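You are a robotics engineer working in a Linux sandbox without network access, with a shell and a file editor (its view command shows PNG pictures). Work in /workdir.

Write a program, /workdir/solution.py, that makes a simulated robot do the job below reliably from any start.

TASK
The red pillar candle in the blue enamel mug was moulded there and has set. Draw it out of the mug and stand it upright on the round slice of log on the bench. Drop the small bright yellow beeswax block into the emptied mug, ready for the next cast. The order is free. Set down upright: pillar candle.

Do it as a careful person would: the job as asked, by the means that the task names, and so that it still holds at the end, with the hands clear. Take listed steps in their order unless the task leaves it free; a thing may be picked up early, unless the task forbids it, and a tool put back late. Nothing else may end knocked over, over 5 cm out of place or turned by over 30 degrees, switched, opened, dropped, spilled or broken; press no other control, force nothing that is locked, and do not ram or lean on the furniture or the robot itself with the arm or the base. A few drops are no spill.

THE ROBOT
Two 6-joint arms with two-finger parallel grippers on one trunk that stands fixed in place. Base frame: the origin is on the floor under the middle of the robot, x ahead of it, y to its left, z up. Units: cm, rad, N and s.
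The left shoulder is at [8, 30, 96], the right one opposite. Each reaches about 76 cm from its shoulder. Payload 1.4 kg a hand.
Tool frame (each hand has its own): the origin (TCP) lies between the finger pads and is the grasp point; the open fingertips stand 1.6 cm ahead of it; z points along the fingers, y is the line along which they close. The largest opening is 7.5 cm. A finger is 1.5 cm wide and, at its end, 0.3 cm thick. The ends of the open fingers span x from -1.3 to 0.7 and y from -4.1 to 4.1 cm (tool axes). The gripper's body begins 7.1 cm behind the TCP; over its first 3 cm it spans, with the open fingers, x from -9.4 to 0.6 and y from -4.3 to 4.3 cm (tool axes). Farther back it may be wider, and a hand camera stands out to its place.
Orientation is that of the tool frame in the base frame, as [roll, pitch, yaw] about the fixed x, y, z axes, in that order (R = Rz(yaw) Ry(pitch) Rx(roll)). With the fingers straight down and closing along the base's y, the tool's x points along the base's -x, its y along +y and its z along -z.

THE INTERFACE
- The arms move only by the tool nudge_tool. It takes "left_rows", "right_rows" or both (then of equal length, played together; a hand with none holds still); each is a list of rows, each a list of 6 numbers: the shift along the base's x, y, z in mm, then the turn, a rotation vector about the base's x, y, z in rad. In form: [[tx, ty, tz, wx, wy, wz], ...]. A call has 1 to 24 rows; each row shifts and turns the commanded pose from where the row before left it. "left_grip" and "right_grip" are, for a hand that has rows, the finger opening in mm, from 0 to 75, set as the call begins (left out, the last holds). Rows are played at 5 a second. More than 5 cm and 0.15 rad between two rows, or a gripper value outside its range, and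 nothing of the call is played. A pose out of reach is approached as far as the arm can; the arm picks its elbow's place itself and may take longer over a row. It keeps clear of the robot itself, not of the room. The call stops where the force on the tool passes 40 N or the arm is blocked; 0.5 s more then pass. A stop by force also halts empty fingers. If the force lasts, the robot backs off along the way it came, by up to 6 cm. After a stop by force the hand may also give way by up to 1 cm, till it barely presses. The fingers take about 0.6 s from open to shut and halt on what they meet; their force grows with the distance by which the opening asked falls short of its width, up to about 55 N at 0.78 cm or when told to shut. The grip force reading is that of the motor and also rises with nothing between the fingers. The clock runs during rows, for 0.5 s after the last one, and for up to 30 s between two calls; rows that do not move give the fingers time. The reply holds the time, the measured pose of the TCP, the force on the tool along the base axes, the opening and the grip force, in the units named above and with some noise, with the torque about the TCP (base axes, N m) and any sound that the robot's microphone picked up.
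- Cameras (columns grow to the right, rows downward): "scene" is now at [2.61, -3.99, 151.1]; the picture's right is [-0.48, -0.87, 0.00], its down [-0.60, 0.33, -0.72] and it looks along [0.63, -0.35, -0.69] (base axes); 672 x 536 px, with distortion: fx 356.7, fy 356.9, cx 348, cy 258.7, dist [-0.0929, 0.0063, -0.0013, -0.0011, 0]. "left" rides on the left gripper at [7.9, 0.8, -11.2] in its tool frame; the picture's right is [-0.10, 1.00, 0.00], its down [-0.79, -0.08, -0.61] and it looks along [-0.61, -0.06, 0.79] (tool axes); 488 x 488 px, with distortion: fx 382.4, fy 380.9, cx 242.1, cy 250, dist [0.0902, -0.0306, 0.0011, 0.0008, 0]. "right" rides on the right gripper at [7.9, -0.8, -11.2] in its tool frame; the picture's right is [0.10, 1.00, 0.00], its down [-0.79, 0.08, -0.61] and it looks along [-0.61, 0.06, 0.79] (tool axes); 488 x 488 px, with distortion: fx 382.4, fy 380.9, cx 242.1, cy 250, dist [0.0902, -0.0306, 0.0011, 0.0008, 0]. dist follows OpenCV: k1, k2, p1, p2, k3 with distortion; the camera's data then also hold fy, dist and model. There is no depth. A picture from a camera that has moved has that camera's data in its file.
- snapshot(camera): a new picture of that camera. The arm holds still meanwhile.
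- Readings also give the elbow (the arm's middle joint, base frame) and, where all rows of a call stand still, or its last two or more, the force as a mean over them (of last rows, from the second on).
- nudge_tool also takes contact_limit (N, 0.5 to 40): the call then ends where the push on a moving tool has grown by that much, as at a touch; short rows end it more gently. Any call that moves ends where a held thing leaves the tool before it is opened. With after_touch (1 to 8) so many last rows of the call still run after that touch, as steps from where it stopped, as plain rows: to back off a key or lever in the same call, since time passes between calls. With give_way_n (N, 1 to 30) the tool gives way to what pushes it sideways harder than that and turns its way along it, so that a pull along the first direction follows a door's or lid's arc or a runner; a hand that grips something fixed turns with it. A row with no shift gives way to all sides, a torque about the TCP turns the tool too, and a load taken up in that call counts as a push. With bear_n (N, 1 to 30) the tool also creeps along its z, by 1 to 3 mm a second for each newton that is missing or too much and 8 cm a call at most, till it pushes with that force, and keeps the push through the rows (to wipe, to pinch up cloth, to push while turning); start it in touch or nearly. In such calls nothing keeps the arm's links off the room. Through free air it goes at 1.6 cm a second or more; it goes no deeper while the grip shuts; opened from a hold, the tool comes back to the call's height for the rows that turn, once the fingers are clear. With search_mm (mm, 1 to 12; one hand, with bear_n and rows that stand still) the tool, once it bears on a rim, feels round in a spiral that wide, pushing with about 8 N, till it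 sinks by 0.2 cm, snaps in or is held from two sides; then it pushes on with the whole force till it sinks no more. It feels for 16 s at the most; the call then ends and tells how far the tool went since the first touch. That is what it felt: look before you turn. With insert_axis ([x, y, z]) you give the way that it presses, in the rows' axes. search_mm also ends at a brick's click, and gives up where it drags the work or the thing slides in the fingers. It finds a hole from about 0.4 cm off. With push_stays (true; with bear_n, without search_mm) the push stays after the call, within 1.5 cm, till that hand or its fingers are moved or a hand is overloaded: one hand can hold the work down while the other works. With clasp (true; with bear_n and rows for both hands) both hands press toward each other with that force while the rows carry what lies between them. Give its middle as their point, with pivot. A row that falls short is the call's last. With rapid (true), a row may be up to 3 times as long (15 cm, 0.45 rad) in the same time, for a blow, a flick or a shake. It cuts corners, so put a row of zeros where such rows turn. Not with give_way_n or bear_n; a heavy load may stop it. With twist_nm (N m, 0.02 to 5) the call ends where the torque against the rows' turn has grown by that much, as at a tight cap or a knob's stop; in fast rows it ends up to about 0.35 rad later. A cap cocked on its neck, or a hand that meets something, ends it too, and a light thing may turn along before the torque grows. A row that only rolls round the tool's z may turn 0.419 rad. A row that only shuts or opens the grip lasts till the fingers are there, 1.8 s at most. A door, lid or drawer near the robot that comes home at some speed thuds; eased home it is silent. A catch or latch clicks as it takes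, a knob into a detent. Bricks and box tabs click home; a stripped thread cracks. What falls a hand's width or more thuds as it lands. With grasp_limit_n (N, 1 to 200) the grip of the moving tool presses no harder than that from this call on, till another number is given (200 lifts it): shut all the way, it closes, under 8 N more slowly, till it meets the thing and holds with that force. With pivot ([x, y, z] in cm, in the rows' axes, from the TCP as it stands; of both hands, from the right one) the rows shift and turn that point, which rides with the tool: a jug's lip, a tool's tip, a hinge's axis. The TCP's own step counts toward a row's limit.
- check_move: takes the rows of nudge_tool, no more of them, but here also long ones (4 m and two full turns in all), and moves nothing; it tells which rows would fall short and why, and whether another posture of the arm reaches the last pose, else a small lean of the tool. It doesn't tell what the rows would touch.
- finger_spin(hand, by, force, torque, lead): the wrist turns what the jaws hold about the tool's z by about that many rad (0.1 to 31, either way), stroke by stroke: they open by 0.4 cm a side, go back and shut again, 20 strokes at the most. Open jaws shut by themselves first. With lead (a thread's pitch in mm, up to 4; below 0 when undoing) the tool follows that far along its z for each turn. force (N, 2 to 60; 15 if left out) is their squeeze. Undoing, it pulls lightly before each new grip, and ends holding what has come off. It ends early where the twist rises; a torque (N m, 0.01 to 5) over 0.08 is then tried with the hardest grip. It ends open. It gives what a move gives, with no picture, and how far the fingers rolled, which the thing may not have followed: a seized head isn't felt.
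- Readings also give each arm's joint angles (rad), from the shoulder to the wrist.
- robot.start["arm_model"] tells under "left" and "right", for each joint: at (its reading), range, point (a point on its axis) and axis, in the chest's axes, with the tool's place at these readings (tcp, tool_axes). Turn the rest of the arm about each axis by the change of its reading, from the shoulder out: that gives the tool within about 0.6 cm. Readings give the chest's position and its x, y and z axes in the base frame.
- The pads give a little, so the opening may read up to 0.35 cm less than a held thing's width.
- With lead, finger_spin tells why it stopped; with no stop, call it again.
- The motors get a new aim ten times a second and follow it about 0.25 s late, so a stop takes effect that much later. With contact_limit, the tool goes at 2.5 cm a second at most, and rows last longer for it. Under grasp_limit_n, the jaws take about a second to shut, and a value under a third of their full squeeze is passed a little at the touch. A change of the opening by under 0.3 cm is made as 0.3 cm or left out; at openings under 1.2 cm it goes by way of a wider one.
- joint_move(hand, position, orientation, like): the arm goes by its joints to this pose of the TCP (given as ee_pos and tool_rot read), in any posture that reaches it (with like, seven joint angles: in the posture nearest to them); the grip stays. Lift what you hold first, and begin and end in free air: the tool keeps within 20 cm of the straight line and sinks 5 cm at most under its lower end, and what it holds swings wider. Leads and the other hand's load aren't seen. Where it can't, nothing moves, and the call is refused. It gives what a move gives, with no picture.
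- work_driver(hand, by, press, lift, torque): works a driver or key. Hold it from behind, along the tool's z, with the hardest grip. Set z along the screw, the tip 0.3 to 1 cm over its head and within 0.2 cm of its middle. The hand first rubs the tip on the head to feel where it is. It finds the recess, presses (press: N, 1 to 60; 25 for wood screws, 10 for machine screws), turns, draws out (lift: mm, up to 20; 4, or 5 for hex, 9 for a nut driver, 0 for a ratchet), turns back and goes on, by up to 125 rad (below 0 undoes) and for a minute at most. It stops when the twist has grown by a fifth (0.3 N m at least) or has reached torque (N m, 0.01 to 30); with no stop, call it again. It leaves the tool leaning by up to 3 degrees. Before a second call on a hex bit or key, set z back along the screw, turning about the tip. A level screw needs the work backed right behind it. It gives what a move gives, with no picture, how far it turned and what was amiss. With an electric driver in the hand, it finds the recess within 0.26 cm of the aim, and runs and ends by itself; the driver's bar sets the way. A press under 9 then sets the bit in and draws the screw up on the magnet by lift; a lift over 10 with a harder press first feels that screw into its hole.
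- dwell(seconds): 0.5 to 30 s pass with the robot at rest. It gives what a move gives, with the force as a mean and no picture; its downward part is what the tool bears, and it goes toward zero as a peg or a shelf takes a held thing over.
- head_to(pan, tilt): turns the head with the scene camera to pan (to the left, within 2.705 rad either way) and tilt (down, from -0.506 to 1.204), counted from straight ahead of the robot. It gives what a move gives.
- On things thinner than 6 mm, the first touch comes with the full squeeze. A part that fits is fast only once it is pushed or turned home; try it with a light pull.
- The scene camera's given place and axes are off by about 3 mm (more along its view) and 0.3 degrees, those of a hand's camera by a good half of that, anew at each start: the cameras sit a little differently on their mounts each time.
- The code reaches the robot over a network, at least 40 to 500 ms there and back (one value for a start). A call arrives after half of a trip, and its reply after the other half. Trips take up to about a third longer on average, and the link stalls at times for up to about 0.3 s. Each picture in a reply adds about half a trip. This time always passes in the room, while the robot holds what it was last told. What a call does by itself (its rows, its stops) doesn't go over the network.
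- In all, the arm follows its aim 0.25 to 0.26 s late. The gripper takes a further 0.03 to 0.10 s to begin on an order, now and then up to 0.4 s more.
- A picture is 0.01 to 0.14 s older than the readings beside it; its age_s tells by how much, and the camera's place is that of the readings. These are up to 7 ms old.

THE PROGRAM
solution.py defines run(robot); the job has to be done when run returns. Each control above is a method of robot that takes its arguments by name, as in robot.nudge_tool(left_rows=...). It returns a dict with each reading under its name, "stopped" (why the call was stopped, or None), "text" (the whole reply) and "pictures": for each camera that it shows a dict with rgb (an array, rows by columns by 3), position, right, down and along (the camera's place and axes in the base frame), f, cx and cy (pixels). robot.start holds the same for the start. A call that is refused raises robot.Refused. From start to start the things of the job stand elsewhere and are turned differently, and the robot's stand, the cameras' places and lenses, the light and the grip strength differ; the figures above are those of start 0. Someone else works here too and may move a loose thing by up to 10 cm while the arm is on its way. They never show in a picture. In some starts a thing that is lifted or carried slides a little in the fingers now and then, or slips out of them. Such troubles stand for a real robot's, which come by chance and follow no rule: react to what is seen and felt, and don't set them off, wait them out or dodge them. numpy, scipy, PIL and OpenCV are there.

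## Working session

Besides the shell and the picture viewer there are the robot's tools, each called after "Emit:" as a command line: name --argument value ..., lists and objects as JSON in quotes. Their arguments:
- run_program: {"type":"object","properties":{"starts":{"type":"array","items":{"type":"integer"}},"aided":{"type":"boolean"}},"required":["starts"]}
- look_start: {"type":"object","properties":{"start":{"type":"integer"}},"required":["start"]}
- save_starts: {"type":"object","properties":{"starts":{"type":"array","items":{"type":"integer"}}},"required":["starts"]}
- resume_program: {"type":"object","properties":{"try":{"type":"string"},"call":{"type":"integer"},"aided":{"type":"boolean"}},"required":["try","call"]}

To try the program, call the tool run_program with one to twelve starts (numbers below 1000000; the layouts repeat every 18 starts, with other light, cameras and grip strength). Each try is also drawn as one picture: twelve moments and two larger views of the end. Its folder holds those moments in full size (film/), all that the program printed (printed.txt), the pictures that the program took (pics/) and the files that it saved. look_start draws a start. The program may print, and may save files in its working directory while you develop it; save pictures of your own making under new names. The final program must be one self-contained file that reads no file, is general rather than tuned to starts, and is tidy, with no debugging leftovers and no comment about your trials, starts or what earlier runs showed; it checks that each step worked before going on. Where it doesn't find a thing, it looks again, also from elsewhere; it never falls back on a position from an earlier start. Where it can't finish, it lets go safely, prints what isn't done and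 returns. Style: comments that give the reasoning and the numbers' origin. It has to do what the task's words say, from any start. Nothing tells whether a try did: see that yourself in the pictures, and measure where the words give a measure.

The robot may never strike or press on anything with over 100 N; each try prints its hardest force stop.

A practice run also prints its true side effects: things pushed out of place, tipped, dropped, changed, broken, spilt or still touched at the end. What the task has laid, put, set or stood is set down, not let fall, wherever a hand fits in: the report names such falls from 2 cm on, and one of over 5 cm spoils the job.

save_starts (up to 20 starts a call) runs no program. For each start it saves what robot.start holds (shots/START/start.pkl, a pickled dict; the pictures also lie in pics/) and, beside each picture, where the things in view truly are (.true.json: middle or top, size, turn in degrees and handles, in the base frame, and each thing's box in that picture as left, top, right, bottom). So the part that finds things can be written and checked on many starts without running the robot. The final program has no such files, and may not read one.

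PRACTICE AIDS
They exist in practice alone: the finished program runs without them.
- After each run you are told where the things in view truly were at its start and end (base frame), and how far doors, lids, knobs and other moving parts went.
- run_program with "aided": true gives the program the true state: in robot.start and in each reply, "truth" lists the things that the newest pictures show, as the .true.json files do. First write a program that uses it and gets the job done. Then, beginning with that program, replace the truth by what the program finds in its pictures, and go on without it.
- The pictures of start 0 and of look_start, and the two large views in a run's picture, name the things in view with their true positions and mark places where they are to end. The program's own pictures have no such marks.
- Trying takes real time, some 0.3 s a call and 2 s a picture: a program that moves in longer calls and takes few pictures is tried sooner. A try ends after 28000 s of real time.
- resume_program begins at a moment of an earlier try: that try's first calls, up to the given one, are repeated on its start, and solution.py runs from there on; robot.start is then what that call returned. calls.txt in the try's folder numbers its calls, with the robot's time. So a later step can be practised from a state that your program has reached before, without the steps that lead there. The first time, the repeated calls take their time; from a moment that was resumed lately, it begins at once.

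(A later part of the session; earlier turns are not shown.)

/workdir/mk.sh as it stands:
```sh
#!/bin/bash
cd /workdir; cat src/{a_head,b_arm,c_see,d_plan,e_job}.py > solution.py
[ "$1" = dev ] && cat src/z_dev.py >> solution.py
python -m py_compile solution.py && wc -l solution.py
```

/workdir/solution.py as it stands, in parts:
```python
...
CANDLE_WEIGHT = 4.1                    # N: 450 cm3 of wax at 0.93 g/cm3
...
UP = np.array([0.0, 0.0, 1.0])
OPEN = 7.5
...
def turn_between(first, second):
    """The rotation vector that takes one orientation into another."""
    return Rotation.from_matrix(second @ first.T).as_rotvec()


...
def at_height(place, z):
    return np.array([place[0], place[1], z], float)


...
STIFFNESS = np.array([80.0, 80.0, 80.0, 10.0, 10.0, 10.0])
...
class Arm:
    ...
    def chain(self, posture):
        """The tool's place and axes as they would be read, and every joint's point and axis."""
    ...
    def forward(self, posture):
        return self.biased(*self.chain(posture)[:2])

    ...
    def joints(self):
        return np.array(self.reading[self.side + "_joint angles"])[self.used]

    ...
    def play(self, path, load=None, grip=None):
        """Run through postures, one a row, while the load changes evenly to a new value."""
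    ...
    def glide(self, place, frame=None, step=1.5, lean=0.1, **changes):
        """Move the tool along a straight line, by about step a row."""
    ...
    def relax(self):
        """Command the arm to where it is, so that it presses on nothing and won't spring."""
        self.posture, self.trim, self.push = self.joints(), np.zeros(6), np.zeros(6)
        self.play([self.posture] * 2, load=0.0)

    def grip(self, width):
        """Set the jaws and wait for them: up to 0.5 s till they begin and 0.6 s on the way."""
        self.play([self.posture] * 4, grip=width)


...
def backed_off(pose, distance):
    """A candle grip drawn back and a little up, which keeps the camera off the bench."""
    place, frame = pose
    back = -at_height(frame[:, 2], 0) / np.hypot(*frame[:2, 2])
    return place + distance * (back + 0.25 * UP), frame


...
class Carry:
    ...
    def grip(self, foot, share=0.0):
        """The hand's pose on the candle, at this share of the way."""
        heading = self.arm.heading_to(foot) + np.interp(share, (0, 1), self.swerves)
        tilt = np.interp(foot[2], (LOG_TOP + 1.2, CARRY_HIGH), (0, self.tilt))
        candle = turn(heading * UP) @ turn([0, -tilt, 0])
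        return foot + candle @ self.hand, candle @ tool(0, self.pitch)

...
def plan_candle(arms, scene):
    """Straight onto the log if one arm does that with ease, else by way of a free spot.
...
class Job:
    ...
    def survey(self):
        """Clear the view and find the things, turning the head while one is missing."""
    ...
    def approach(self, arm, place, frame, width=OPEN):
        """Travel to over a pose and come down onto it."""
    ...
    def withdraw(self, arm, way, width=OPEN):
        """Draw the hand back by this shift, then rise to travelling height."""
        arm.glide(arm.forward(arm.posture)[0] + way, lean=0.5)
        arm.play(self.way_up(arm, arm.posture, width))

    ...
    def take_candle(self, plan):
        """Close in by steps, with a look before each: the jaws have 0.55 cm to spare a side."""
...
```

```bash
cd /workdir && cat src/e_job.py; cat src/z_dev.py
```

```text
# ---------------------------------------------------------------------------- the job

# Pan and tilt: the first takes in all that the arms can reach, the others serve for a second look.
HEAD_POSES = ((-0.1, 0.75), (0.2, 0.85), (-0.45, 0.85), (-0.1, 1.0))
ROUNDS = 14           # twice what the longest way needs, with both detours and a slip on each


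class Job:
    def __init__(self, robot):
        self.robot = robot
        self.arms = [Arm(robot, "left"), Arm(robot, "right")]
        self.scene = None
        self.head = None
        self.last_log = None
        self.dropped = False          # the block has been let go in the mug's mouth

    # Looking

    def head_view(self, pose):
        if pose != self.head:
            self.robot.head_to(pan=pose[0], tilt=pose[1])
            self.head = pose
        return View(self.robot.snapshot(camera="scene")["pictures"]["scene"])

    def survey(self):
        """Clear the view and find the things, turning the head while one is missing."""
        for arm in self.arms:
            self.park(arm)
        scenes = []
        for pose in HEAD_POSES:
            scenes.append(Scene(self.head_view(pose), self.last_log))
            if not scenes[-1].missing():
                break
        self.scene = min(scenes, key=lambda scene: len(scene.missing()))
        self.last_log = self.scene.log

    @staticmethod
    def align(arm, name, view, layer, clouds, centre, **options):
        """Find a thing in the hand's picture, and learn from it where the hand truly is."""
        # The hand is off by a turn at the wrist of some 2 degrees and a shift of some 0.8 cm;
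        # that puts a thing up to 70 pixels from where it is expected, seldom more.
        place, frame = arm.pose()
        at_wrist = 0.035 * np.c_[np.cross(np.eye(3), centre - place - frame @ WRIST), np.eye(3)]
        ways = np.vstack([at_wrist, doubt(0.8, 0.8, 0.8, 0, 0, 0)])
        for search in (70, 30, 120):
            fit = match(view, layer, clouds, centre, ways, search, **options)
            if fit.support > 0.65 and np.hypot(*fit.shift[:2]) < 3 and abs(fit.shift[2]) < 5:
                return arm.correct(fit)
        raise Setback("the %s is not where the head camera saw it" % name)

    # Getting about

    @staticmethod
    def tucked(arm, heading, height=109.0):
        """A folded posture that can swing about in front of the bench."""
        return arm.solve(at_height(arm.base + 32 * level(heading), height), tool(heading, 0.7),
                         lean=0.5)

    def travel(self, arm, goal, width=OPEN):
        """Go to a posture by the joints: directly if that is clear, else folded up in between."""
        ends = [arm.forward(arm.posture), arm.forward(goal)]
        posts = self.scene.posts(("block",) if width < 4 else ()) if self.scene else []
        floor = min([TRAVEL_FLOOR] + [headroom(*end, width) for end in ends]) - 0.5
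        gap = min([3.0] + [clearance(*end, width, posts) for end in ends]) - 0.3
        first, last = (arm.heading_to(place) for place, _ in ends)
        for stops in ([], [self.tucked(arm, last)], [self.tucked(arm, first)],
                      [self.tucked(arm, first), self.tucked(arm, last)],
                      [self.tucked(arm, first, 120), self.tucked(arm, last, 120)]):
            stops = [arm.posture, *stops, goal]
            path = [step for pair in zip(stops, stops[1:]) for step in arm.arc(*pair)]
            if all(headroom(*pose, width) > floor and clearance(*pose, width, posts) > gap
                   for pose in map(arm.forward, path)):
                break
        arm.play(path)

    @staticmethod
    def way_up(arm, posture, width=OPEN):
        """Postures that raise the hand to travelling height, drawn in as far as reach needs."""
        place, frame = arm.forward(posture)
        rise = max(0, TRAVEL_FLOOR - headroom(place, frame, width))
        for inward in np.arange(0, 20, 2):
            way = rise * UP - inward * level(arm.heading_to(place))
            path = arm.follow([(place + share * way, frame)
                               for share in eased(np.linalg.norm(way) / 2)], posture, 0.5)
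            if path:
                return [posture] + path
        raise Setback("the %s arm finds no way up" % arm.side)

    def approach(self, arm, place, frame, width=OPEN):
        """Travel to over a pose and come down onto it."""
        posture = arm.solve(place, frame, lean=0.3)
        if posture is None:
            raise Setback("a pose is out of the %s arm's reach" % arm.side)
        path = self.way_up(arm, posture, width)[::-1]
        self.travel(arm, path[0], width)
        arm.play(path)
        arm.settle(0.5)

    def withdraw(self, arm, way, width=OPEN):
        """Draw the hand back by this shift, then rise to travelling height."""
        arm.glide(arm.forward(arm.posture)[0] + way, lean=0.5)
        arm.play(self.way_up(arm, arm.posture, width))

    def park(self, arm):
        """Swing the arm outward, where it hides nothing from the head camera."""
        goal = self.tucked(arm, 0.6 * np.sign(arm.base[1]))
        if np.abs(goal - arm.posture).max() > 0.01:
            self.travel(arm, goal)

    # The candle

    def move_candle(self):
        plan = plan_candle(self.arms, self.scene)
        if plan is None:
            raise Setback("no arm can carry the candle to the log")
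        arm = plan.arm
        self.approach(arm, *backed_off(plan.grip(plan.spot), 11))
        try:
            self.take_candle(plan)
            self.lift_candle(plan)
            self.carry_candle(plan)
        finally:
            if arm.holds(2 * CANDLE_RADIUS):
                self.stand_candle(plan)
            arm.grip(OPEN)
            place, frame = arm.forward(arm.posture)
            self.withdraw(arm, backed_off((place, frame), 9)[0] - place)

    def take_candle(self, plan):
        """Close in by steps, with a look before each: the jaws have 0.55 cm to spare a side."""
        arm, foot = plan.arm, plan.spot
        low = 4.0 if self.scene.emptied else RIM - foot[2]
        for distance in (6.5, 3.2, 0):
            view = arm.look()
            self.align(arm, "candle", view, view.red, [candle_cloud(foot, low)], foot + 11 * UP,
                       above=foot[2] + low + 1.5, fringe=1.5)
            arm.glide(*backed_off(plan.grip(foot), distance), step=1)
            arm.settle()
        if not plan.path(self.scene, lean=0.06):
            raise Setback("the arm's true reach falls short of the plan")
        arm.grip(0)
        if not arm.holds(2 * CANDLE_RADIUS):
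            raise Setback("the fingers missed the candle")

    @staticmethod
    def check_hold(plan):
        """Measure how far under its top the candle is held now, and return how far it has slid.

        Three lines run up its near side; the longest counts, since a highlight can cut one short.
        """
        arm = plan.arm
        if not arm.holds(2 * CANDLE_RADIUS):
            raise Setback("the candle slipped out")
        view = arm.look()
        heights, tops = np.arange(-1.5, plan.below, 0.1), []
        for aside in (-0.5, 0, 0.5):
            line = (plan.hand[2] + heights[:, None]) * UP - CANDLE_RADIUS * level(aside)
            wax = view.read(view.red_or_black, view.pixels(plan.held(line))) > 0.35
            tops.append(np.max(heights[wax & (np.cumsum(~wax) < 4)], initial=-np.inf))
        # Less than 0.5 cm is within the measure's error; no wax at all would be a failed measure.
        slid = plan.below - max(tops) if 0.5 < plan.below - max(tops) < np.inf else 0.0
        plan.below -= slid
        return slid

    def lift_candle(self, plan):
        """Draw the candle straight up, in steps short enough to keep it off the mug's wall."""
        arm, foot = plan.arm, plan.spot
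        arm.play([arm.posture] * 5, load=CANDLE_WEIGHT)
        top = carry_height(foot, self.scene.mug)[2]
        for z in np.linspace(foot[2], top, int((top - foot[2]) / 3) + 2)[1:]:
            arm.glide(*plan.grip(at_height(foot, z)), step=0.8, lean=0.15)
            arm.settle(0.5, 2)
            # While it can still go back where it stood, a poor hold is better made anew.
            if z < RIM - 0.5 and self.check_hold(plan) and plan.below < 2:
                raise Setback("the candle slid in the fingers")

    def carry_candle(self, plan):
        """Take the lifted candle over its target, or over a free spot if that goes wrong."""
        try:
            if not self.swing_candle(plan):
                raise Setback("the candle's target is out of reach")
            if plan.spot[2] == LOG_TOP:
                log = find_log(self.head_view(HEAD_POSES[0]), plan.spot)
                if log is not None and apart(log, plan.spot) > 2:
                    self.scene.log = self.last_log = log
                    raise Setback("the log has been moved")
        except Setback:
            if plan.arm.holds(2 * CANDLE_RADIUS):
                plan.spot = here = at_height(plan.held(np.zeros(3)), plan.spot[2])
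                for plan.target in sorted(candle_spots(self.scene), key=lambda s: apart(s, here))[:60]:
                    if self.swing_candle(plan):
                        break
            raise
        self.check_hold(plan)

    def swing_candle(self, plan):
        arm = plan.arm
        self.check_hold(plan)
        path = plan.path(self.scene, lean=0.15)
        if path:
            arm.play(arm.arc(arm.posture, path[0]))
            arm.settle(0.5, 2)
            arm.play(path)
            plan.spot, plan.swerves = plan.target, (plan.swerves[1],) * 2
            arm.settle(0.4)
        return bool(path)

    @staticmethod
    def stand_candle(plan):
        """Lower the candle and hand its weight over.

        The arm gives 1.2 cm for each newton, so taking the weight out of the command is worth
        5 cm more of lowering: the foot comes to rest even where its height is judged wrongly.
        """
        arm = plan.arm
        place, frame = plan.grip(plan.spot)
        if arm.load:
            arm.glide(place + 1.2 * UP, frame, step=0.7, lean=0.2)
            arm.settle(0.3)
            arm.glide(place - 0.4 * UP, frame, step=0.4, lean=0.2)
            arm.play([arm.posture] * 8, load=0.0)
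        arm.relax()

    # The block

    def move_block(self):
        plan = plan_block(self.arms, self.scene)
        if plan is None:
            raise Setback("no arm can take the block")
        arm, back = plan.arm, -plan.frame[:, 2]
        arm.grip(plan.opening)
        self.approach(arm, plan.place + 7.5 * back, plan.frame)
        try:
            corners = self.take_block(plan)
            if plan.lay:
                self.lay_block(arm, *plan.lay)
            else:
                self.drop_block(plan, corners)
        finally:
            arm.grip(plan.opening)
            arm.load = 0.0
            self.withdraw(arm, 2 * UP - 4 * arm.forward(arm.posture)[1][:, 2])
            arm.grip(OPEN)

    def take_block(self, plan):
        """Close in with two looks, grip and lift; return the block's corners in the tool frame."""
        arm, block = plan.arm, self.scene.block
        for distance in (4, 0):
            view = arm.look()
            self.align(arm, "block", view, view.yellow, [block.corners(0.25)], block.centre,
                       fringe=0.6)
            arm.glide(plan.place - distance * plan.frame[:, 2], plan.frame, step=1, lean=0.3)
            arm.settle()
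        place, frame = arm.pose()
        arm.grip(0)
        if not arm.holds(plan.size):
            raise Setback("the fingers missed the block")
        arm.glide(plan.place + 2 * UP, step=0.8, lean=0.3, load=BLOCK_WEIGHT)
        return (block.corners(0.25) - place) @ frame

    @staticmethod
    def lay_block(arm, place, frame):
        arm.glide(place + 1.5 * UP, frame, lean=0.3)
        arm.settle(0.3)
        arm.glide(place - 0.2 * UP, frame, step=0.5, lean=0.3, load=0.0)
        arm.relax()

    def sight_mug(self, plan, corners):
        """Look into the mug past the held block, and return the block's corners as they lie now.

        With the hand 7 cm to one side, the mug's mouth shows whole beside the block.
        """
        arm, mug = plan.arm, at_height(self.scene.mug, RIM)
        poses = []
        for side in (1, -1):
            heading = arm.heading_to(mug + 7 * side * level(arm.heading_to(mug) + np.pi / 2))
            place = at_height(arm.base + (apart(mug, arm.base) - 8) * level(heading), RIM + 6.5)
            poses.append((place, tool(heading, 0.55)))
        poses.sort(key=lambda pose: -clearance(*pose, plan.size, self.scene.posts(("block",))))
        self.approach(arm, *poses[0], plan.size)
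        if not arm.holds(plan.size):
            raise Setback("the block slipped out")

        view = arm.look()
        in_sight = np.where(ndimage.maximum_filter(view.yellow, 7) > 0.6, np.nan, view.blue)
        self.align(arm, "mug", view, in_sight, [hoop(mug, MUG_BORE)], mug)

        # Between the pads the block can have slid, and turned about their line.
        place, frame = arm.pose()
        ways = doubt(0.7, 0.15, 0.7, 0.03, 0.2, 0.03) @ np.kron(np.eye(2), frame.T)
        held = place + corners @ frame.T
        fit = match(view, view.yellow, [held], place, ways, 30, fringe=0.6)
        return (fit.move(held) - place) @ frame if fit.support > 0.5 else corners

    def drop_block(self, plan, corners):
        """Dip the block's end into the mug and leave it to the caller to open the jaws."""
        arm = plan.arm
        try:
            self.withdraw(arm, -4 * plan.frame[:, 2], plan.size)
            corners = self.sight_mug(plan, corners)
            frame = tool(arm.heading_to(self.scene.mug), plan.drop_pitch)
            release = at_height(self.scene.mug, RIM) + offer(corners, frame)
            over = at_height(release, max(release[2], RIM + 1.8 - (corners @ frame[2]).min()))
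            arm.glide(over, frame, step=1.2, lean=0.3)
            arm.settle()
            arm.glide(release, frame, step=0.6, lean=0.2)
            arm.settle(0.3, 1)
        except Setback:
            if arm.holds(plan.size):
                self.withdraw(arm, 2 * UP, plan.size)
                self.approach(arm, plan.place + 2 * UP, plan.frame, plan.size)
                self.lay_block(arm, plan.place, plan.frame)
            raise
        self.dropped = arm.holds(plan.size)

    # The rounds

    def next_step(self):
        """What the scene calls for: the candle, then the block, then a better centred candle."""
        scene = self.scene
        can_carry = all(thing is not None for thing in (scene.candle, scene.mug, scene.log))
        if can_carry and scene.off_centre() > LOG_RADIUS - 1.5:
            return self.move_candle
        if scene.emptied and scene.block is not None:
            return self.move_block
        if can_carry and scene.off_centre() > LOG_FACE - CANDLE_RADIUS:     # its foot overhangs
            return self.move_candle
        return None

    def undone(self):
        scene, tasks = self.scene, []
        if scene.off_centre() > LOG_RADIUS - 1.5:
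            tasks.append("the candle does not stand on the log")
        # Lying flat on the mug's floor the block can't be seen from the head.
        if not (scene.filled or self.dropped and scene.emptied and scene.block is None):
            tasks.append("the block is not in the mug")
        return tasks

    def work(self):
        self.survey()
        for _ in range(ROUNDS):
            step = self.next_step()
            if step is None:
                return
            try:
                step()
            except Setback as setback:
                print("Looking again:", setback)
            self.survey()


def run(robot):
    job = Job(robot)
    try:
        job.work()
    except (Setback, robot.Refused) as trouble:
        print("Not finished, the arms can't go on:", trouble)
        return
    tasks = job.undone()
    if tasks:
        unseen = job.scene.missing()
        print("Not done:", " and ".join(tasks), "(not found: %s)" % ", ".join(unseen) if unseen else "")
    else:
        print("Done: the candle stands on the log and the block is in the mug.")

import pickle,sys
np.set_printoptions(precision=1,suppress=True,linewidth=190,legacy='1.25')
class Rec:
    def __init__(s,r): s.r=r; s.start=r.start; s.T={}; s.last=None; s.upd(r.start); s.n=0; s.t=0
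    def upd(s,o):
        for t in o.get('truth',[]):
            if 'centre' in t and (t['centre'][2]>85 or t['name']!='beeswax block'): s.T[t['name']]=t
    def __getattr__(s,n):
        if n=='Refused': return s.r.Refused
        def f(**k):
            o=getattr(s.r,n)(**k); s.upd(o); s.n+=1
            if n=='snapshot': s.last=o; LOG.append(dict(n=s.n,tag=sys._getframe(2).f_code.co_name,cam=k['camera'],pic=o['pictures'][k['camera']],truth=dict(s.T)))
            if o.get('stopped'): P('STOP',o['stopped'])
            for l in o.get('text','').split('\n'):
                if 'sound' in l.lower() or 'heard' in l.lower(): P('SND',l)
            return o
        return f
LOG=[]; OUT=open('out.txt','w',buffering=1); RR=[]
def P(*a): print(RR[0].n,*a,file=OUT)
def tru():
    T=RR[0].T
    if not T: return ''
    c=T['pillar candle']; m=T['enamel mug']; b=T.get('beeswax block')
    return f"C{np.array(c['centre'])-[0,0,7]}t{c['tilt']:.0f} M{(np.array(m['centre'])-1.93*level(np.radians(m['yaw'])))[:2]}y{m['yaw']:.0f} B{b and np.array(b['centre'])}t{b and b['tilt']} L{np.array(T['plain log slice']['centre'][:2])}"
_run=run; _match=match
def match(view,layer,clouds,pivot,ways,search,**k):
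    f=_match(view,layer,clouds,pivot,ways,search,**k); who=sys._getframe(1).f_code.co_name
    if who in('align','sight_mug'):
        P('  fit',who,sys._getframe(2).f_code.co_name,search,f.shift,np.degrees(Rotation.from_matrix(f.turn).as_rotvec()).round(),f's{f.support:.2f}')
        LOG[-1].setdefault('fits',[]).append((view.position,view.axes,clouds,pivot,ways,f.amounts,k))
    return f
def wrap_(name,after):
    o=Job.__dict__[name]; st=isinstance(o,staticmethod); fn=o.__func__ if st else o
    def g(*a,**k):
        try: r=fn(*a,**k)
        except Setback as e: P('  setback in',name,e); raise
        after(r,*a); return r
    setattr(Job,name,staticmethod(g) if st else g)
def sv(r,j):
    s=j.scene; P('survey C',s.candle,'M',None if s.mug is None else s.mug[:2],'B',s.block and s.block.centre,'L',None if s.log is None else s.log[:2],'fill',s.filled,'|',tru())
wrap_('survey',sv)
wrap_('check_hold',lambda r,p:P(f'  hold slid {r:.1f} below {p.below:.1f} foot',p.held(np.zeros(3)),'w',p.arm.reading[p.arm.side+'_width'],'|',tru()[:34]))
wrap_('take_candle',lambda r,j,p:P(f'  took {p.arm.side} pitch {np.degrees(p.pitch):.0f} below {p.below} tilt {p.tilt} sw {p.swerves} cost {p.cost:.0f} to',p.target,'bias',p.arm.bias[0]))
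wrap_('take_block',lambda r,j,p:P(f'  took block {p.arm.side} size {p.size} op {p.opening} z',p.frame[:,2],f'drop {np.degrees(p.drop_pitch):.0f} lay {p.lay is not None} cost {p.cost:.0f} w',p.arm.reading[p.arm.side+'_width']))
def db(r,j,p,c):
    p.arm.look(); P('  release',p.arm.pose()[0],'|',tru())
wrap_('drop_block',db)
def run(robot):
    RR.append(Rec(robot))
    try: _run(RR[0])
    finally: pickle.dump(LOG,open('log.pkl','wb'))
TR=open('trace.txt','w',buffering=1); _play=Arm.play
def play(a,path,**k):
    cmd=None
    try:
        oldr=a.restart
        def rs(): 
            nonlocal cmd; cmd=(a.command,a.posture,a.trim,a.push); oldr()
        a.restart=rs
        _play(a,path,**k)
    finally:
        del a.restart
        (cp,cf),po,tr,pu=cmd or (a.command,a.posture,a.trim,a.push)
        ee=np.array(a.reading[a.side+'_ee_pos']); fk,ff=a.chain(a.joints())[:2]; hd=turn(-a.heading_to(ee)*UP)
        i=lambda v:np.round(100*v).astype(int)
        print(RR[0].n,sys._getframe(1).f_code.co_name[:6],len(path),'el%.2f'%po[2],'err',i(po-a.joints()),'trim',i(tr),'push',np.round(pu).astype(int),'miss',hd@(a.chain(po)[0]-fk),'cmd-ee',hd@(cp-ee),'%.0fdeg'%np.degrees(np.linalg.norm(turn_between(ff,cf))),'fk-ee',hd@(fk-ee),'F',hd@a.reading[a.side+'_force'],'STOP' if cmd else '',file=TR)
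Arm.play=play
```

```bash
cd /workdir && ls runs | tail -12 && for d in runs/011_start6 runs/012_start4; do echo == $d; grep -n -B6 -A2 STOP $d/trace.txt | cut -c1-260 | head -40; done; grep -n -i "block" runs/012_start4/calls.txt | cut -c1-400 | head
```

```text
010_start14
010_start15
010_start2
010_start5
010_start6
010_start8
011_start1
011_start4
011_start6
011_start8
012_start4
013_start4
== runs/011_start6
== runs/012_start4
8-13 grip 4 el0.98 err [ 0  0  0 -1  0  0] trim [0 0 0 0 0 0] push [-1  1 -1  1 -1 -1] miss [ 0.1 -0.1 -0.1] cmd-ee [ 0.2 -0.2 -0.6] 1deg fk-ee [0. 0. 0.] F [-8.8 -0.  -0.1] 
9-14 lift_c 5 el0.98 err [0 0 1 0 0 0] trim [0 0 0 0 0 0] push [-1  1 -1  1 -1 -1] miss [-0.  -0.  -0.3] cmd-ee [ 0.7 -0.2  4.5] 8deg fk-ee [ 0.   0.1 -0.1] F [ 3.3  0.6 -0.2] 
10-15 glide 5 el0.91 err [ 0  0 -1  0  0  0] trim [0 0 0 0 0 0] push [-1 -1 -1  1  0 -1] miss [0.1 0.1 0.4] cmd-ee [ 0.2 -0.1  6.8] 10deg fk-ee [ 0.  -0.  -0.1] F [-10.8   0.2  -9.7] 
11-17 glide 5 el0.96 err [ 0  0 -1  1  0  0] trim [0 0 0 0 0 0] push [ 1 -1  1 -1  1 -1] miss [-0.1  0.2  0.4] cmd-ee [-0.2  0.3  6.6] 10deg fk-ee [0. 0. 0.] F [16.6 -0.2  0.2] 
12-19 glide 5 el1.00 err [ 0  0  0  0  0 -1] trim [0 0 0 0 0 0] push [ 1 -1  1 -1  1 -1] miss [-0.1  0.   0.3] cmd-ee [-0.5  0.2  6.5] 10deg fk-ee [-0.   0.1  0. ] F [ 9.1  0.4 -0.6] 
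13-20 glide 5 el1.03 err [ 0 -1 -1  1  0  0] trim [0 0 0 0 0 0] push [ 1 -1  1 -1  1 -1] miss [-0.1 -0.2  0.5] cmd-ee [-0.8 -0.   6.6] 10deg fk-ee [-0.  0.  0.] F [ 9.9 -0.2 -0.5] 
14:21 settle 2 el1.03 err [ 0 -1 -1 -6  0  0] trim [0 0 0 0 0 0] push [-1 -1 -1  1  1 -1] miss [0.3 0.1 2.6] cmd-ee [-0.7 -0.2  9.5] 14deg fk-ee [0. 0. 0.] F [-0.6  0.6 -1.2] STOP
15-22 glide 13 el0.93 err [ 0  2  1  7 -1  0] trim [0 0 0 0 0 0] push [-1  1 -1  1 -1  1] miss [-0.5  0.1 -3.1] cmd-ee [ 0.2 -0.2  1.7] 3deg fk-ee [ 0.  -0.1 -0.1] F [-6.8  0.2 -4.3] 
16-23 settle 2 el0.93 err [ 0  0  0  1  0 -1] trim [ 0  1  0  6 -1  0] push [-1  1  1  1 -1  1] miss [-0.  -0.  -0.2] cmd-ee [ 0.2 -0.2  1.5] 2deg fk-ee [-0. -0.  0.] F [-9.7 -0.2 -6.2] 
--
47-59 settle 2 el0.81 err [ 0  2 -3  4  0  0] trim [ 0 -1  3  1  0 -2] push [ 1 -1  1  1 -1  1] miss [-0.  -0.  -0.5] cmd-ee [-0.5  0.1  4.3] 5deg fk-ee [-0.   0.1  0.1] F [11.4 -0.9 -0.7] 
48-60 settle 2 el0.81 err [ 0  2 -2  1  0  0] trim [ 0 -1  2  5  0 -2] push [ 1  1 -1  1 -1  1] miss [ 0.2 -0.1 -0.5] cmd-ee [0.  0.  2.7] 4deg fk-ee [ 0.   0.1 -0. ] F [-4.8  0.5 -6.6] 
49-62 glide 5 el0.87 err [ 0 -1  4  5  0  0] trim [ 0  0  0  0  0 -2] push [ 1 -1  1 -1 -1  1] miss [-0.5  0.2 -2.2] cmd-ee [-0.9  0.1  4. ] 5deg fk-ee [ 0. -0.  0.] F [18.2  0.5  2.2] 
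50-63 settle 2 el0.87 err [ 0  0 -1  3  1  0] trim [ 0 -1  3  2  0 -3] push [ 1 -1  1  1  1  1] miss [-0.2  0.1 -0.5] cmd-ee [-0.8  0.2  4. ] 5deg fk-ee [ 0.  -0.   0.1] F [ 9.9  0.4 -1.6] 
51-64 settle 2 el0.87 err [ 0  0 -1  1  0  0] trim [ 0 -1  3  5  1 -3] push [ 1  1 -1  1  1  1] miss [0. 0. 0.] cmd-ee [-0.3  0.2  3.2] 4deg fk-ee [-0.  0.  0.] F [-5.5  0.7 -7.1] 
52-65 glide 5 el0.91 err [ 0 -3  5  3  0  0] trim [ 0  0  0  0  1 -3] push [ 1 -1  1 -1  1  1] miss [-0.8  0.1 -1.2] cmd-ee [-1.4  0.3  4.8] 6deg fk-ee [0. 0. 0.] F [14.7  0.5  0.5] 
53:66 settle 2 el0.91 err [ 0 -1 -2 -6  0  0] trim [ 1 -3  5  1  1 -3] push [ 1 -1  1  1  1  1] miss [ 0.3 -0.   2.5] cmd-ee [-0.9  0.3  7.4] 11deg fk-ee [ 0.   0.1 -0. ] F [ 1.8 -0.4 -2.1] STOP
54-67 glide 13 el0.76 err [ 0  5  0 12  0  0] trim [0 0 0 0 0 0] push [ 0  1 -1  1 -1  0] miss [-0.4  0.  -6.2] cmd-ee [ 0.2  0.  -1.3] 2deg fk-ee [ 0.   0.  -0.1] F [-9.2 -0.2 -4. ] 
55-68 settle 2 el0.76 err [ 0  4 -2 10  0  0] trim [0 4 0 7 0 0] push [ 0  1 -1  1 -1  0] miss [-0.4 -0.  -3.7] cmd-ee [ 0.2  0.  -3.3] 5deg fk-ee [ 0.   0.1 -0.1] F [-0.6  0.5 -0.3] 
--
82-99 settle 2 el0.83 err [ 0 -1  2  3  0  0] trim [-1  5 -5  7 -2  3] push [-1  1 -1  1  1  1] miss [-0.4  0.2 -1.1] cmd-ee [-0.1 -0.2 -4.4] 7deg fk-ee [ 0.  -0.1 -0. ] F [7.5 0.8 2.7] 
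83-100 settle 2 el0.83 err [ 0 -1 -1  3  0  0] trim [-1  5 -4  7 -2  3] push [ 1 -1  1  1  1  1] miss [-0.2 -0.2  0.4] cmd-ee [-0.3 -0.1 -2.3] 5deg fk-ee [ 0.  -0.1 -0.1] F [-9.  -0.4 -3.1] 
84-101 grip 4 el0.83 err [ 0 -1 -1  3  0  0] trim [-1  5 -4  7 -2  3] push [ 1 -1  1  1  1  1] miss [-0.2 -0.2  0.2] cmd-ee [-0.3 -0.1 -2.4] 5deg fk-ee [ 0.  -0.   0.1] F [ 3.1 -0.2  0.1] 
85-102 lift_c 5 el0.83 err [ 0 -1  4  2  0  0] trim [-1  5 -4  7 -2  3] push [ 1 -1  1  1  1  1] miss [-0.5 -0.1 -1.6] cmd-ee [0.  0.1 1.6] 3deg fk-ee [0.  0.1 0.1] F [-5.1  0.7 -4.9] 
86-103 glide 5 el0.76 err [ 0 -2  5  7  0  0] trim [-1  3  0  0 -2  2] push [ 1 -1 -1  1  1  0] miss [-0.8 -0.1 -2.6] cmd-ee [-0.5  0.   2.1] 3deg fk-ee [ 0.   0.  -0.1] F [-9.5  0.8 -6.2] 
87-104 settle 2 el0.76 err [ 0 -1  1  3  0  0] trim [-1  1  2  6 -2  2] push [ 1 -1  1  1  1  0] miss [-0.4 -0.  -0.2] cmd-ee [-0.7  0.   2.9] 3deg fk-ee [ 0.  0. -0.] F [11.4  1.1 -2.9] 
88:105 settle 2 el0.76 err [ 0 -2 -1 -3  1  0] trim [-1  0  2  7 -1  3] push [ 1 -1  1  1  1  1] miss [ 0.1 -0.1  2.3] cmd-ee [-0.4  0.   5.6] 7deg fk-ee [0.  0.1 0.1] F [ 1.6  0.2 -0.4] STOP
89:106 glide 3 el0.77 err [ 0 -1  2 -4  0  0] trim [0 0 0 0 0 0] push [ 0  0  1 -1  1  1] miss [0.1 0.  0.8] cmd-ee [ 0.2 -0.1  6.4] 11deg fk-ee [ 0. -0. -0.] F [ 1.8 -0.4 -0.5] STOP
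90-108 travel 34 el1.89 err [-1  2  6  3 -1 -3] trim [0 0 0 0 0 0] push [-1 -1  1 -1 -1 -1] miss [-0.5 -0.3 -3.5] cmd-ee [ 0.4 -0.3 -0.8] 1deg fk-ee [-0.   0.   0.1] F [ 0.7 -1.9  0. ] 
91-116 grip 4 el1.89 err [-1  4  6  9 -1 -3] trim [0 0 0 0 0 0] push [-1 -1  1 -1 -1 -1] miss [-1.1 -0.3 -5.2] cmd-ee [-0.2 -0.3 -2.6] 4deg fk-ee [0. 0. 0.] F [ 0.7 -0.7  0. ] grep: runs/011_start6/trace.txt: No such file or directory
```

```bash
cd /workdir && grep -h STOP runs/01[0-3]_*/out.txt | cut -c1-300; ls runs/012_start4; sed -n '19,23p;64,67p;103,107p' runs/012_start4/calls.txt | cut -c1-700; cat solution.py | tail -60
```

```text
   STOP 61 stopped in row 2 (right hand): the force on the tool passed its limit at 40 N (the readings are from after the stop); the commanded pose is now the measured one
18 STOP stopped in row 2 (right hand): the arm was blocked; the commanded pose is now the measured one
59 STOP stopped in row 5 (right hand): the arm was blocked; the commanded pose is now the measured one
65 STOP stopped in row 5 (right hand): the arm was blocked; the commanded pose is now the measured one
21 STOP stopped in row 2 (left hand): the arm was blocked; the commanded pose is now the measured one
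15 STOP stopped in row 5 (left hand): the held thing left the tool; the commanded pose is now the measured one
21 STOP stopped in row 2 (right hand): the arm was blocked; the commanded pose is now the measured one
66 STOP stopped in row 2 (right hand): the arm was blocked; the commanded pose is now the measured one
105 STOP stopped in row 2 (right hand): the arm was blocked; the commanded pose is now the measured one
106 STOP stopped in row 4 (right hand): the arm was blocked; the commanded pose is now the measured one
calls.txt
film
film.png
log.pkl
out.txt
pics
printed.txt
solution.py
trace.txt
19 33.2 s nudge_tool
20 35.1 s nudge_tool
21 36.9 s nudge_tool
22 40.4 s nudge_tool
23 41.6 s nudge_tool
64 106.1 s nudge_tool
65 108.0 s nudge_tool
66 109.8 s nudge_tool
67 113.5 s nudge_tool
103 172.5 s nudge_tool
104 173.8 s nudge_tool
105 175.6 s nudge_tool
106 177.8 s nudge_tool
107 183.5 s nudge_tool
            if step is None:
                return
            try:
                step()
            except Setback as setback:
                print("Looking again:", setback)
            self.survey()


def run(robot):
    job = Job(robot)
    try:
        job.work()
    except (Setback, robot.Refused) as trouble:
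        print("Not finished, the arms can't go on:", trouble)
        return
    tasks = job.undone()
    if tasks:
        unseen = job.scene.missing()
        print("Not done:", " and ".join(tasks), "(not found: %s)" % ", ".join(unseen) if unseen else "")
    else:
        print("Done: the candle stands on the log and the block is in the mug.")

def run(robot):
    np.set_printoptions(precision=2,suppress=True,linewidth=190,legacy='1.25')
    out=open('out.txt','w',buffering=1)
    job=Job(robot); job.survey(); plan=plan_candle(job.arms,job.scene); arm=plan.arm
    job.approach(arm,*backed_off(plan.grip(plan.spot),11)); job.take_candle(plan)
    def show(tag):
        p,f=arm.chain(arm.joints())[:2]
        print(tag,'ee',p,'gap',arm.command[0]-p,'%.3f'%np.linalg.norm(turn_between(f,arm.command[1])),'miss',arm.chain(arm.posture)[0]-p,'t',arm.reading['time'],file=out)
    def resync(load):
        q=arm.joints(); arm.posture=q
        place,_,points,axes=arm.chain(q); sag=load*np.cross(axes,place-points)[:,2]/100/STIFFNESS
        arm.command=arm.chain(q+sag)[:2]; arm.load=load
        like=np.array(arm.reading[arm.side+'_joint angles']); like[arm.used]=q+sag
        try:
            arm.reading=robot.joint_move(hand=arm.side,position=arm.command[0].tolist(),orientation=Rotation.from_matrix(arm.command[1]).as_euler('xyz').tolist(),like=like.tolist())
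            print('  jm',arm.reading['stopped'],arm.reading['text'][:150].replace('\n',' '),file=out)
        except robot.Refused as e: print('refused',e,file=out)
        show('resynced')
    arm.play([arm.posture]*5,load=CANDLE_WEIGHT); show('loaded')
    print(list(arm.reading.keys()),file=out)
    for z in (95,97,99):
        arm.glide(*plan.grip(at_height(plan.spot,z)),step=0.8); show('up')
        for n in (1,2,3,6):
            try: arm.play([arm.posture]*n); show(f' still {n}')
            except Setback as e: print(e,file=out); show('stopped'); resync(CANDLE_WEIGHT); break
    job.stand_candle(plan); show('stood'); arm.grip(OPEN)
    place, frame = arm.forward(arm.posture); job.withdraw(arm, backed_off((place, frame), 9)[0] - place)
    arm.grip(0)
    for pitch in (0.55,0.9):
        spot=np.array([57.,-30+10*pitch,93.5]); fr=tool(arm.heading_to(spot),pitch)
        job.approach(arm,spot+2*UP,fr); show('over')
        try:
            for d in np.arange(3,12,0.5):
                arm.glide(spot-d*UP,fr); arm.play([arm.posture]*5)
                if d>4: show(f'press {d} F{arm.reading[arm.side+"_force"]}')
        except Setback as e: print(e,file=out); resync(0)
        job.withdraw(arm,3*UP); show('away')
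```

```bash
cd /workdir && cut -c1-200 runs/013_start4/out.txt | sed -n '1,60p'; for d in runs/011_start4 runs/011_start6; do grep -B3 STOP $d/out.txt | cut -c1-200; done
```

```text
loaded ee [ 70.76  -6.85 104.75] gap [0.73 0.01 4.51] 0.129 miss [ 0.03 -0.02 -0.4 ] t 26.3
['stopped', 'text', 'time', 'left_ee_pos', 'left_tool_rot', 'left_force', 'left_wrist_torque', 'left_width', 'left_grasp_force', 'left_joint angles', 'left_elbow', 'right_ee_pos', 'right_tool_rot', 'r
up ee [ 70.64  -6.91 106.6 ] gap [ 0.44 -0.03  5.77] 0.146 miss [0.05 0.03 0.14] t 28.2
 still 1 ee [ 70.64  -6.89 106.6 ] gap [ 0.45 -0.05  5.77] 0.146 miss [0.06 0.01 0.14] t 29.3
 still 2 ee [ 70.64  -6.89 106.6 ] gap [ 0.45 -0.05  5.77] 0.146 miss [0.06 0.01 0.14] t 30.5
 still 3 ee [ 70.65  -6.89 106.7 ] gap [ 0.43 -0.05  5.67] 0.144 miss [0.04 0.   0.04] t 32.0
 still 6 ee [ 70.65  -6.89 106.7 ] gap [ 0.43 -0.05  5.67] 0.144 miss [0.04 0.   0.04] t 34.1
up ee [ 70.29  -6.98 108.39] gap [-0.08 -0.02  6.41] 0.161 miss [-0.1   0.02  0.31] t 35.8
 still 1 ee [ 70.29  -6.98 108.39] gap [-0.08 -0.02  6.41] 0.161 miss [-0.1   0.02  0.31] t 36.8
 still 2 ee [ 70.27  -6.99 108.52] gap [-0.06 -0.01  6.28] 0.159 miss [-0.07  0.03  0.17] t 38.1
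 still 3 ee [ 70.26  -6.99 108.43] gap [-0.05 -0.    6.37] 0.161 miss [-0.06  0.04  0.27] t 39.6
 still 6 ee [ 70.23  -6.86 108.47] gap [-0.02 -0.14  6.33] 0.159 miss [-0.03 -0.1   0.22] t 41.7
up ee [ 69.77  -7.12 110.15] gap [-0.29  0.14  6.6 ] 0.166 miss [-0.06  0.1   0.47] t 43.4
 still 1 ee [ 69.77  -7.12 110.15] gap [-0.29  0.14  6.6 ] 0.166 miss [-0.06  0.1   0.47] t 44.4
 still 2 ee [ 69.72  -7.   110.11] gap [-0.24  0.02  6.65] 0.167 miss [-0.01 -0.02  0.52] t 45.7
 still 3 ee [ 69.72  -7.   110.11] gap [-0.24  0.02  6.65] 0.167 miss [-0.01 -0.02  0.52] t 47.2
 still 6 ee [ 69.69  -7.01 110.24] gap [-0.21  0.03  6.51] 0.165 miss [ 0.02 -0.01  0.39] t 49.2
stood ee [ 70.95  -6.71 104.54] gap [-0.01 -0.04 -0.09] 0.003 miss [-0.01 -0.04 -0.09] t 57.5
over ee [ 55.96 -24.66  97.04] gap [-0.15 -0.04 -0.62] 0.009 miss [-0.09  0.1   0.17] t 70.4
press 4.5 F[-6.8, -0.7, 9.3] ee [ 57.08 -24.39  94.09] gap [-1.41 -0.31 -4.13] 0.114 miss [-1.22 -0.17 -3.38] t 83.6
press 5.0 F[-6.4, 0.0, 9.4] ee [ 57.24 -24.43  94.11] gap [-1.58 -0.28 -4.65] 0.133 miss [-1.38 -0.13 -3.89] t 86.8
press 5.5 F[-7.1, -0.3, 11.4] ee [ 57.51 -24.4   94.04] gap [-1.85 -0.31 -5.08] 0.150 miss [-1.64 -0.16 -4.32] t 90.0
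press 6.0 F[-7.3, -1.2, 11.2] ee [ 57.66 -24.39  93.98] gap [-2.01 -0.32 -5.52] 0.162 miss [-1.79 -0.17 -4.77] t 93.1
press 6.5 F[-8.6, -0.5, 11.2] ee [ 57.92 -24.43  94.  ] gap [-2.29 -0.28 -6.03] 0.180 miss [-2.06 -0.12 -5.28] t 96.3
press 7.0 F[-8.6, -1.0, 11.5] ee [ 58.15 -24.41  93.94] gap [-2.53 -0.3  -6.47] 0.197 miss [-2.29 -0.15 -5.73] t 99.5
press 7.5 F[-8.9, -0.1, 12.2] ee [ 58.34 -24.29  93.9 ] gap [-2.72 -0.43 -6.92] 0.213 miss [-2.48 -0.27 -6.18] t 102.7
press 8.0 F[-8.9, -1.3, 12.0] ee [ 58.54 -24.27  93.83] gap [-2.93 -0.45 -7.35] 0.229 miss [-2.67 -0.29 -6.61] t 105.8
press 8.5 F[-10.3, 0.5, 13.2] ee [ 58.79 -24.24  93.81] gap [-3.19 -0.47 -7.83] 0.246 miss [-2.92 -0.31 -7.1 ] t 109.0
press 9.0 F[-9.1, -1.3, 12.7] ee [ 58.99 -24.17  93.73] gap [-3.4  -0.55 -8.25] 0.260 miss [-3.13 -0.39 -7.52] t 112.2
press 9.5 F[-9.6, -0.7, 13.0] ee [ 59.2  -24.2   93.74] gap [-3.62 -0.51 -8.75] 0.277 miss [-3.34 -0.36 -8.02] t 115.3
press 10.0 F[-9.8, -1.3, 14.7] ee [ 59.4  -24.29  93.69] gap [-3.82 -0.43 -9.2 ] 0.294 miss [-3.53 -0.27 -8.48] t 118.5
press 10.5 F[-10.3, -1.2, 15.0] ee [ 59.56 -24.28  93.66] gap [-4.   -0.44 -9.66] 0.312 miss [-3.7  -0.28 -8.94] t 121.6
press 11.0 F[-11.3, -0.8, 13.9] ee [ 59.76 -24.15  93.54] gap [ -4.2   -0.57 -10.05] 0.325 miss [-3.89 -0.41 -9.33] t 124.8
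press 11.5 F[-10.3, -0.6, 13.8] ee [ 59.97 -24.13  93.45] gap [ -4.42  -0.59 -10.45] 0.343 miss [-4.11 -0.43 -9.74] t 127.9
away ee [ 55.94 -24.56 105.86] gap [-0.19 -0.14  0.98] 0.016 miss [-0.08 -0.    0.18] t 132.9
over ee [ 56.44 -20.93  97.25] gap [ 0.03 -0.03  1.26] 0.029 miss [ 0.08 -0.09  0.25] t 138.5
press 4.5 F[-4.9, -1.5, 14.9] ee [ 56.58 -20.97  94.14] gap [-0.2  -0.   -3.91] 0.052 miss [-0.07 -0.05 -3.14] t 151.8
press 5.0 F[-6.5, -1.2, 15.7] ee [ 56.51 -20.88  93.98] gap [-0.15 -0.1  -4.26] 0.051 miss [ 0.   -0.14 -3.48] t 154.9
press 5.5 F[-7.7, -1.6, 16.9] ee [ 56.56 -20.98  94.04] gap [-0.2  -0.   -4.82] 0.061 miss [-0.04 -0.04 -4.04] t 158.1
press 6.0 F[-9.3, -1.6, 18.3] ee [ 56.51 -20.88  93.97] gap [-0.16 -0.1  -5.25] 0.068 miss [ 0.01 -0.14 -4.47] t 161.2
press 6.5 F[-10.6, -1.5, 19.4] ee [ 56.54 -20.9   93.98] gap [-0.2  -0.09 -5.77] 0.075 miss [-0.02 -0.13 -4.98] t 164.3
press 7.0 F[-11.9, -2.7, 20.7] ee [ 56.54 -20.89  93.94] gap [-0.21 -0.09 -6.23] 0.079 miss [-0.02 -0.13 -5.44] t 167.5
press 7.5 F[-14.9, -2.6, 23.2] ee [ 56.54 -21.    93.86] gap [-0.22  0.01 -6.65] 0.082 miss [-0.02 -0.02 -5.86] t 170.7
press 8.0 F[-16.3, -3.4, 24.2] ee [ 56.52 -20.9   93.72] gap [-0.21 -0.09 -7.02] 0.081 miss [-0.   -0.12 -6.22] t 173.8
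press 8.5 F[-16.5, -3.8, 25.7] ee [ 56.47 -20.91  93.28] gap [-0.17 -0.08 -7.07] 0.082 miss [ 0.05 -0.11 -6.28] t 177.0
press 9.0 F[-18.5, -4.4, 26.5] ee [ 56.5  -20.9   93.33] gap [-0.21 -0.09 -7.62] 0.086 miss [ 0.02 -0.12 -6.83] t 180.2
press 9.5 F[-20.9, -4.6, 28.4] ee [ 56.52 -20.9   93.21] gap [-0.24 -0.1  -8.  ] 0.086 miss [ 0.   -0.12 -7.21] t 183.3
press 10.0 F[-19.8, -2.8, 28.6] ee [ 56.77 -20.75  93.23] gap [-0.5  -0.25 -8.52] 0.103 miss [-0.25 -0.27 -7.73] t 186.5
the right arm stopped: stopped in row 2 (right hand): the force on the tool passed its limit at 40 N (the readings are from after the stop); the commanded pose is now the measured one
  jm None time: 189.1 left_ee_pos: [32.2, 48.16, 109.13] left_tool_rot: [-3.137, 0.878, -2.531] left_force: [0.5, -0.3, 0.0] left_wrist_torque: [-0.01, -0.02, -
resynced ee [ 57.02 -21.05  94.43] gap [-0.02  0.02 -0.1 ] 0.002 miss [-0.02  0.02 -0.1 ] t 189.1
away ee [ 56.92 -21.05 103.98] gap [0.16 0.04 0.1 ] 0.007 miss [0.09 0.02 0.48] t 192.9
11   fit align take_candle 70 [ 0.  -0.   0.1] [ 0. -1.  0.] s1.00
13   took right pitch 16 below 3.6 tilt 0.2 sw (-0.2, 0) cost 6 to [59.2  9.9 93.4] bias [ 0.9 -0.1  1.9]
16   hold slid 0.0 below 3.6 foot [71.5 -6.9 95.2] w 6.21 | C[70.3 -7.  94.7]t1 M[70.4 -7. ]y0
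18 STOP stopped in row 2 (right hand): the arm was blocked; the commanded pose is now the measured one
--
48   fit align take_candle 70 [0.2 0.  0.1] [-0. -1.  0.] s1.00
54   took right pitch 16 below 3.6 tilt 0.2 sw (-0.2, 0) cost 5 to [59.2  9.9 93.4] bias [ 0.9 -0.4  2.4]
58   hold slid 0.0 below 3.6 foot [73.9 -6.1 95.2] w 6.23 | C[72.1 -6.3 95.2]t2 M[72.7 -6.2]y-
59 STOP stopped in row 5 (right hand): the arm was blocked; the commanded pose is now the measured one
65 STOP stopped in row 5 (right hand): the arm was blocked; the commanded pose is now the measured one
13   took left pitch 16 below 3.6 tilt 0.2 sw (0, 0) cost 3 to [67.2  8.5 93.4] bias [ 0.7 -0.3 -0.4]
16   hold slid 0.0 below 3.6 foot [ 62.8 -10.7  95. ] w 6.14 | C[ 62.7 -11.   94.6]t0 M[ 63.  -10
19   hold slid 0.0 below 3.6 foot [ 62.6 -10.9  98.6] w 6.14 | C[ 62.3 -10.7  98. ]t4 M[ 63.  -10
21 STOP stopped in row 2 (left hand): the arm was blocked; the commanded pose is now the measured one
```

```bash
cd /workdir && ./mk.sh >/dev/null && cat >> solution.py <<'EOF'

def run(robot):
    np.set_printoptions(precision=2,suppress=True,linewidth=190,legacy='1.25')
    out=open('out.txt','w',buffering=1)
    job=Job(robot); job.survey(); plan=plan_candle(job.arms,job.scene); arm=plan.arm
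    job.approach(arm,*backed_off(plan.grip(plan.spot),11)); job.take_candle(plan)
    st={'p':arm.chain(arm.joints())[0],'t':0}
    def show(tag):
        p,f=arm.chain(arm.joints())[:2]
        print(tag,'moved',p-st['p'],'gap %.1f'%np.linalg.norm(arm.command[0]-p),'%.3f'%np.linalg.norm(turn_between(f,arm.command[1])),'dt %.1f'%(arm.reading['time']-st['t']),'STOP '+arm.reading['stopped'][:60] if arm.reading['stopped'] else '',file=out)
        st['p']=p; st['t']=arm.reading['time']
    def resync(q):
        load=arm.load
        place,_,points,axes=arm.chain(q); sag=load*np.cross(axes,place-points)[:,2]/100/STIFFNESS
        arm.command=arm.chain(q+sag)[:2]; arm.posture=q; arm.push=np.zeros(6)
        like=np.array(arm.reading[arm.side+'_joint angles']); like[arm.used]=q+sag
        try:
            arm.reading=robot.joint_move(hand=arm.side,position=arm.command[0].tolist(),orientation=Rotation.from_matrix(arm.command[1]).as_euler('xyz').tolist(),like=like.tolist())
        except robot.Refused as e: print('refused',e,file=out)
        show('   resynced miss %s w %.2f'%(arm.chain(q)[0]-arm.chain(arm.joints())[0],arm.reading[arm.side+'_width']))
    arm.play([arm.posture]*5,load=CANDLE_WEIGHT); show('loaded')
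    for z in (95,98,101,104):
        arm.glide(*plan.grip(at_height(plan.spot,z)),step=0.8,lean=0.2); show('up')
    mid=at_height(plan.spot+0.55*(plan.target-plan.spot),104)
    arm.glide(*plan.grip(mid),step=1,lean=0.2); show('mid')
    home=arm.posture
    def raw(rows,ax=2):
        R=np.zeros((len(rows),6)); R[:,ax]=rows
        arm.reading=robot.nudge_tool(**{arm.side+'_rows':R.tolist()})
        arm.command=(arm.command[0]+R[:,:3].sum(0)/10,arm.command[1])
        show(f'ax{ax} {rows}')
        if arm.reading['stopped']: resync(home)
    for rows in ([1],[3],[3,0],[0,0,3],[10],[10,0],[10,0,0,0,0],[20],[20,0],[20,0,0,0,0],[2]*10,[0.5]*10,[4,8,4,1]):
        raw(rows); raw([-r for r in rows])
    for rows in ([3],[3,0],[10,0],[10,0,0,0,0]):
        raw(rows,1); raw([-r for r in rows],1)
    arm.glide(*plan.grip(at_height(plan.target,98)),step=1,lean=0.2); plan.spot=plan.target
    place, frame = plan.grip(plan.spot)
    arm.glide(place - 0.4 * UP, frame, step=0.6, lean=0.2); arm.play([arm.posture] * 8, load=0.0); arm.relax(); arm.grip(OPEN)
    place, frame = arm.forward(arm.posture); job.withdraw(arm, backed_off((place, frame), 9)[0] - place)
EOF
python -m py_compile solution.py
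```

```text
(no output)
```

Emit:
run_program --starts '[4]' --aided true

```text
start 4: the program crashed; ended at 31 s after 16 calls; force stops 0; side effects: candle is still touched; picture: runs/014_start4/film.png
truly, at the start (base frame, cm): pillar candle middle [70.4, -7.0, 99.6], turned -90.0 degrees; plain log slice middle [58.8, 9.8, 92.7], turned -162.0 degrees; beeswax block middle [59.0, -12.6, 93.5], turned -173.0 degrees; wicked candle jar middle [67.4, 29.0, 95.5], turned -90.0 degrees; beeswax block middle [68.6, 32.0, 73.0], turned -98.0 degrees; beeswax block middle [68.5, 23.1, 73.0], turned -100.0 degrees; beeswax block middle [68.5, -22.1, 73.0], turned -94.0 degrees; beeswax block middle [68.5, 41.1, 73.0], turned -100.0 degrees; birdhouse front middle [60.0, 63.0, 92.9], turned 2.0 degrees; enamel mug middle [72.3, -7.0, 96.3], turned 0.0 degrees; electric branding iron middle [79.2, -33.0, 95.6], turned 0.0 degrees; craft drawer middle [73.3, 6.0, 74.5], slid to 0.0 (shut 0.0, open 42.0)
truly, at the end (base frame, cm): pillar candle middle [69.3, -7.6, 101.1], turned -89.0 degrees; plain log slice middle [58.8, 9.8, 92.7], turned -162.0 degrees; beeswax block middle [59.0, -12.6, 93.5], turned -173.0 degrees; enamel mug middle [71.5, -7.6, 96.3], turned -2.0 degrees; tumbler lid middle [92.5, -5.0, 107.2], turned to -0.0 degrees (shut 0.0, open 100.0); stone tumbler middle [94.2, -5.0, 99.9], turned -90.0 degrees; electric branding iron middle [79.2, -33.0, 95.6], turned 0.0 degrees; wax melter dial middle [88.2, 18.2, 98.0], turned to 0.0 degrees (shut 0.0, open 90.0); craft drawer middle [73.3, 6.0, 74.5], slid to 0.0 (shut 0.0, open 42.0); wax spigot middle [83.5, 23.1, 108.3], turned to 0.0 degrees (shut 0.0, open 80.0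); birdhouse front middle [60.0, 63.0, 92.9], turned 2.0 degrees; wicked candle jar middle [67.4, 29.0, 95.5], turned -90.0 degrees; stone tumbler cord middle [108.9, -13.2, 94.3]; wax melter middle [92.0, 25.0, 104.0], turned -90.0 degrees; beeswax block middle [68.5, 23.1, 73.0], turned -100.0 degrees; stone tumbler plug middle [114.6, -17.0, 106.0], turned -90.0 degrees
truly, parts that move: craft drawer slides from 0 (shut) to 420 (open) mm: 0 at the start, 0 to 0 on the way, 0 at the end; tumbler lid turns from 0 (shut) to 100 (open) degrees: -0 at the start, -0 to -0 on the way, -0 at the end; wax spigot turns from 0 (shut) to 80 (open) degrees: 0 at the start, 0 to 0 on the way, 0 at the end; wax melter dial turns from 0 (shut) to 90 (open) degrees: 0 at the start, 0 to 0 on the way, 0 at the end
Traceback (most recent call last):
  File "solution.py", line 1298, in run
    arm.glide(*plan.grip(at_height(plan.spot,z)),step=0.8,lean=0.2); show('up')
    ~~~~~~~~~^^^^^^^^^^^^^^^^^^^^^^^^^^^^^^^^^^^^^^^^^^^^^^^^^^^^^^
  File "solution.py", line 264, in glide
    self.play(path, **changes)
    ~~~~~~~~~^^^^^^^^^^^^^^^^^
  File "solution.py", line 253, in play
    raise Setback("the %s arm stopped: %s" % (self.side, self.reading["stopped"]))
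<run_path>.Setback: the right arm stopped: stopped in row 5 (right hand): the arm was blocked; the commanded pose is now the measured one
```

```bash
cd /workdir && cut -c1-170 runs/014_start4/out.txt
```

```text
loaded moved [ 0.03 -0.04  0.34] gap 4.6 0.134 dt 26.2 
up moved [-0.09  0.01  1.65] gap 6.2 0.151 dt 1.9 
```

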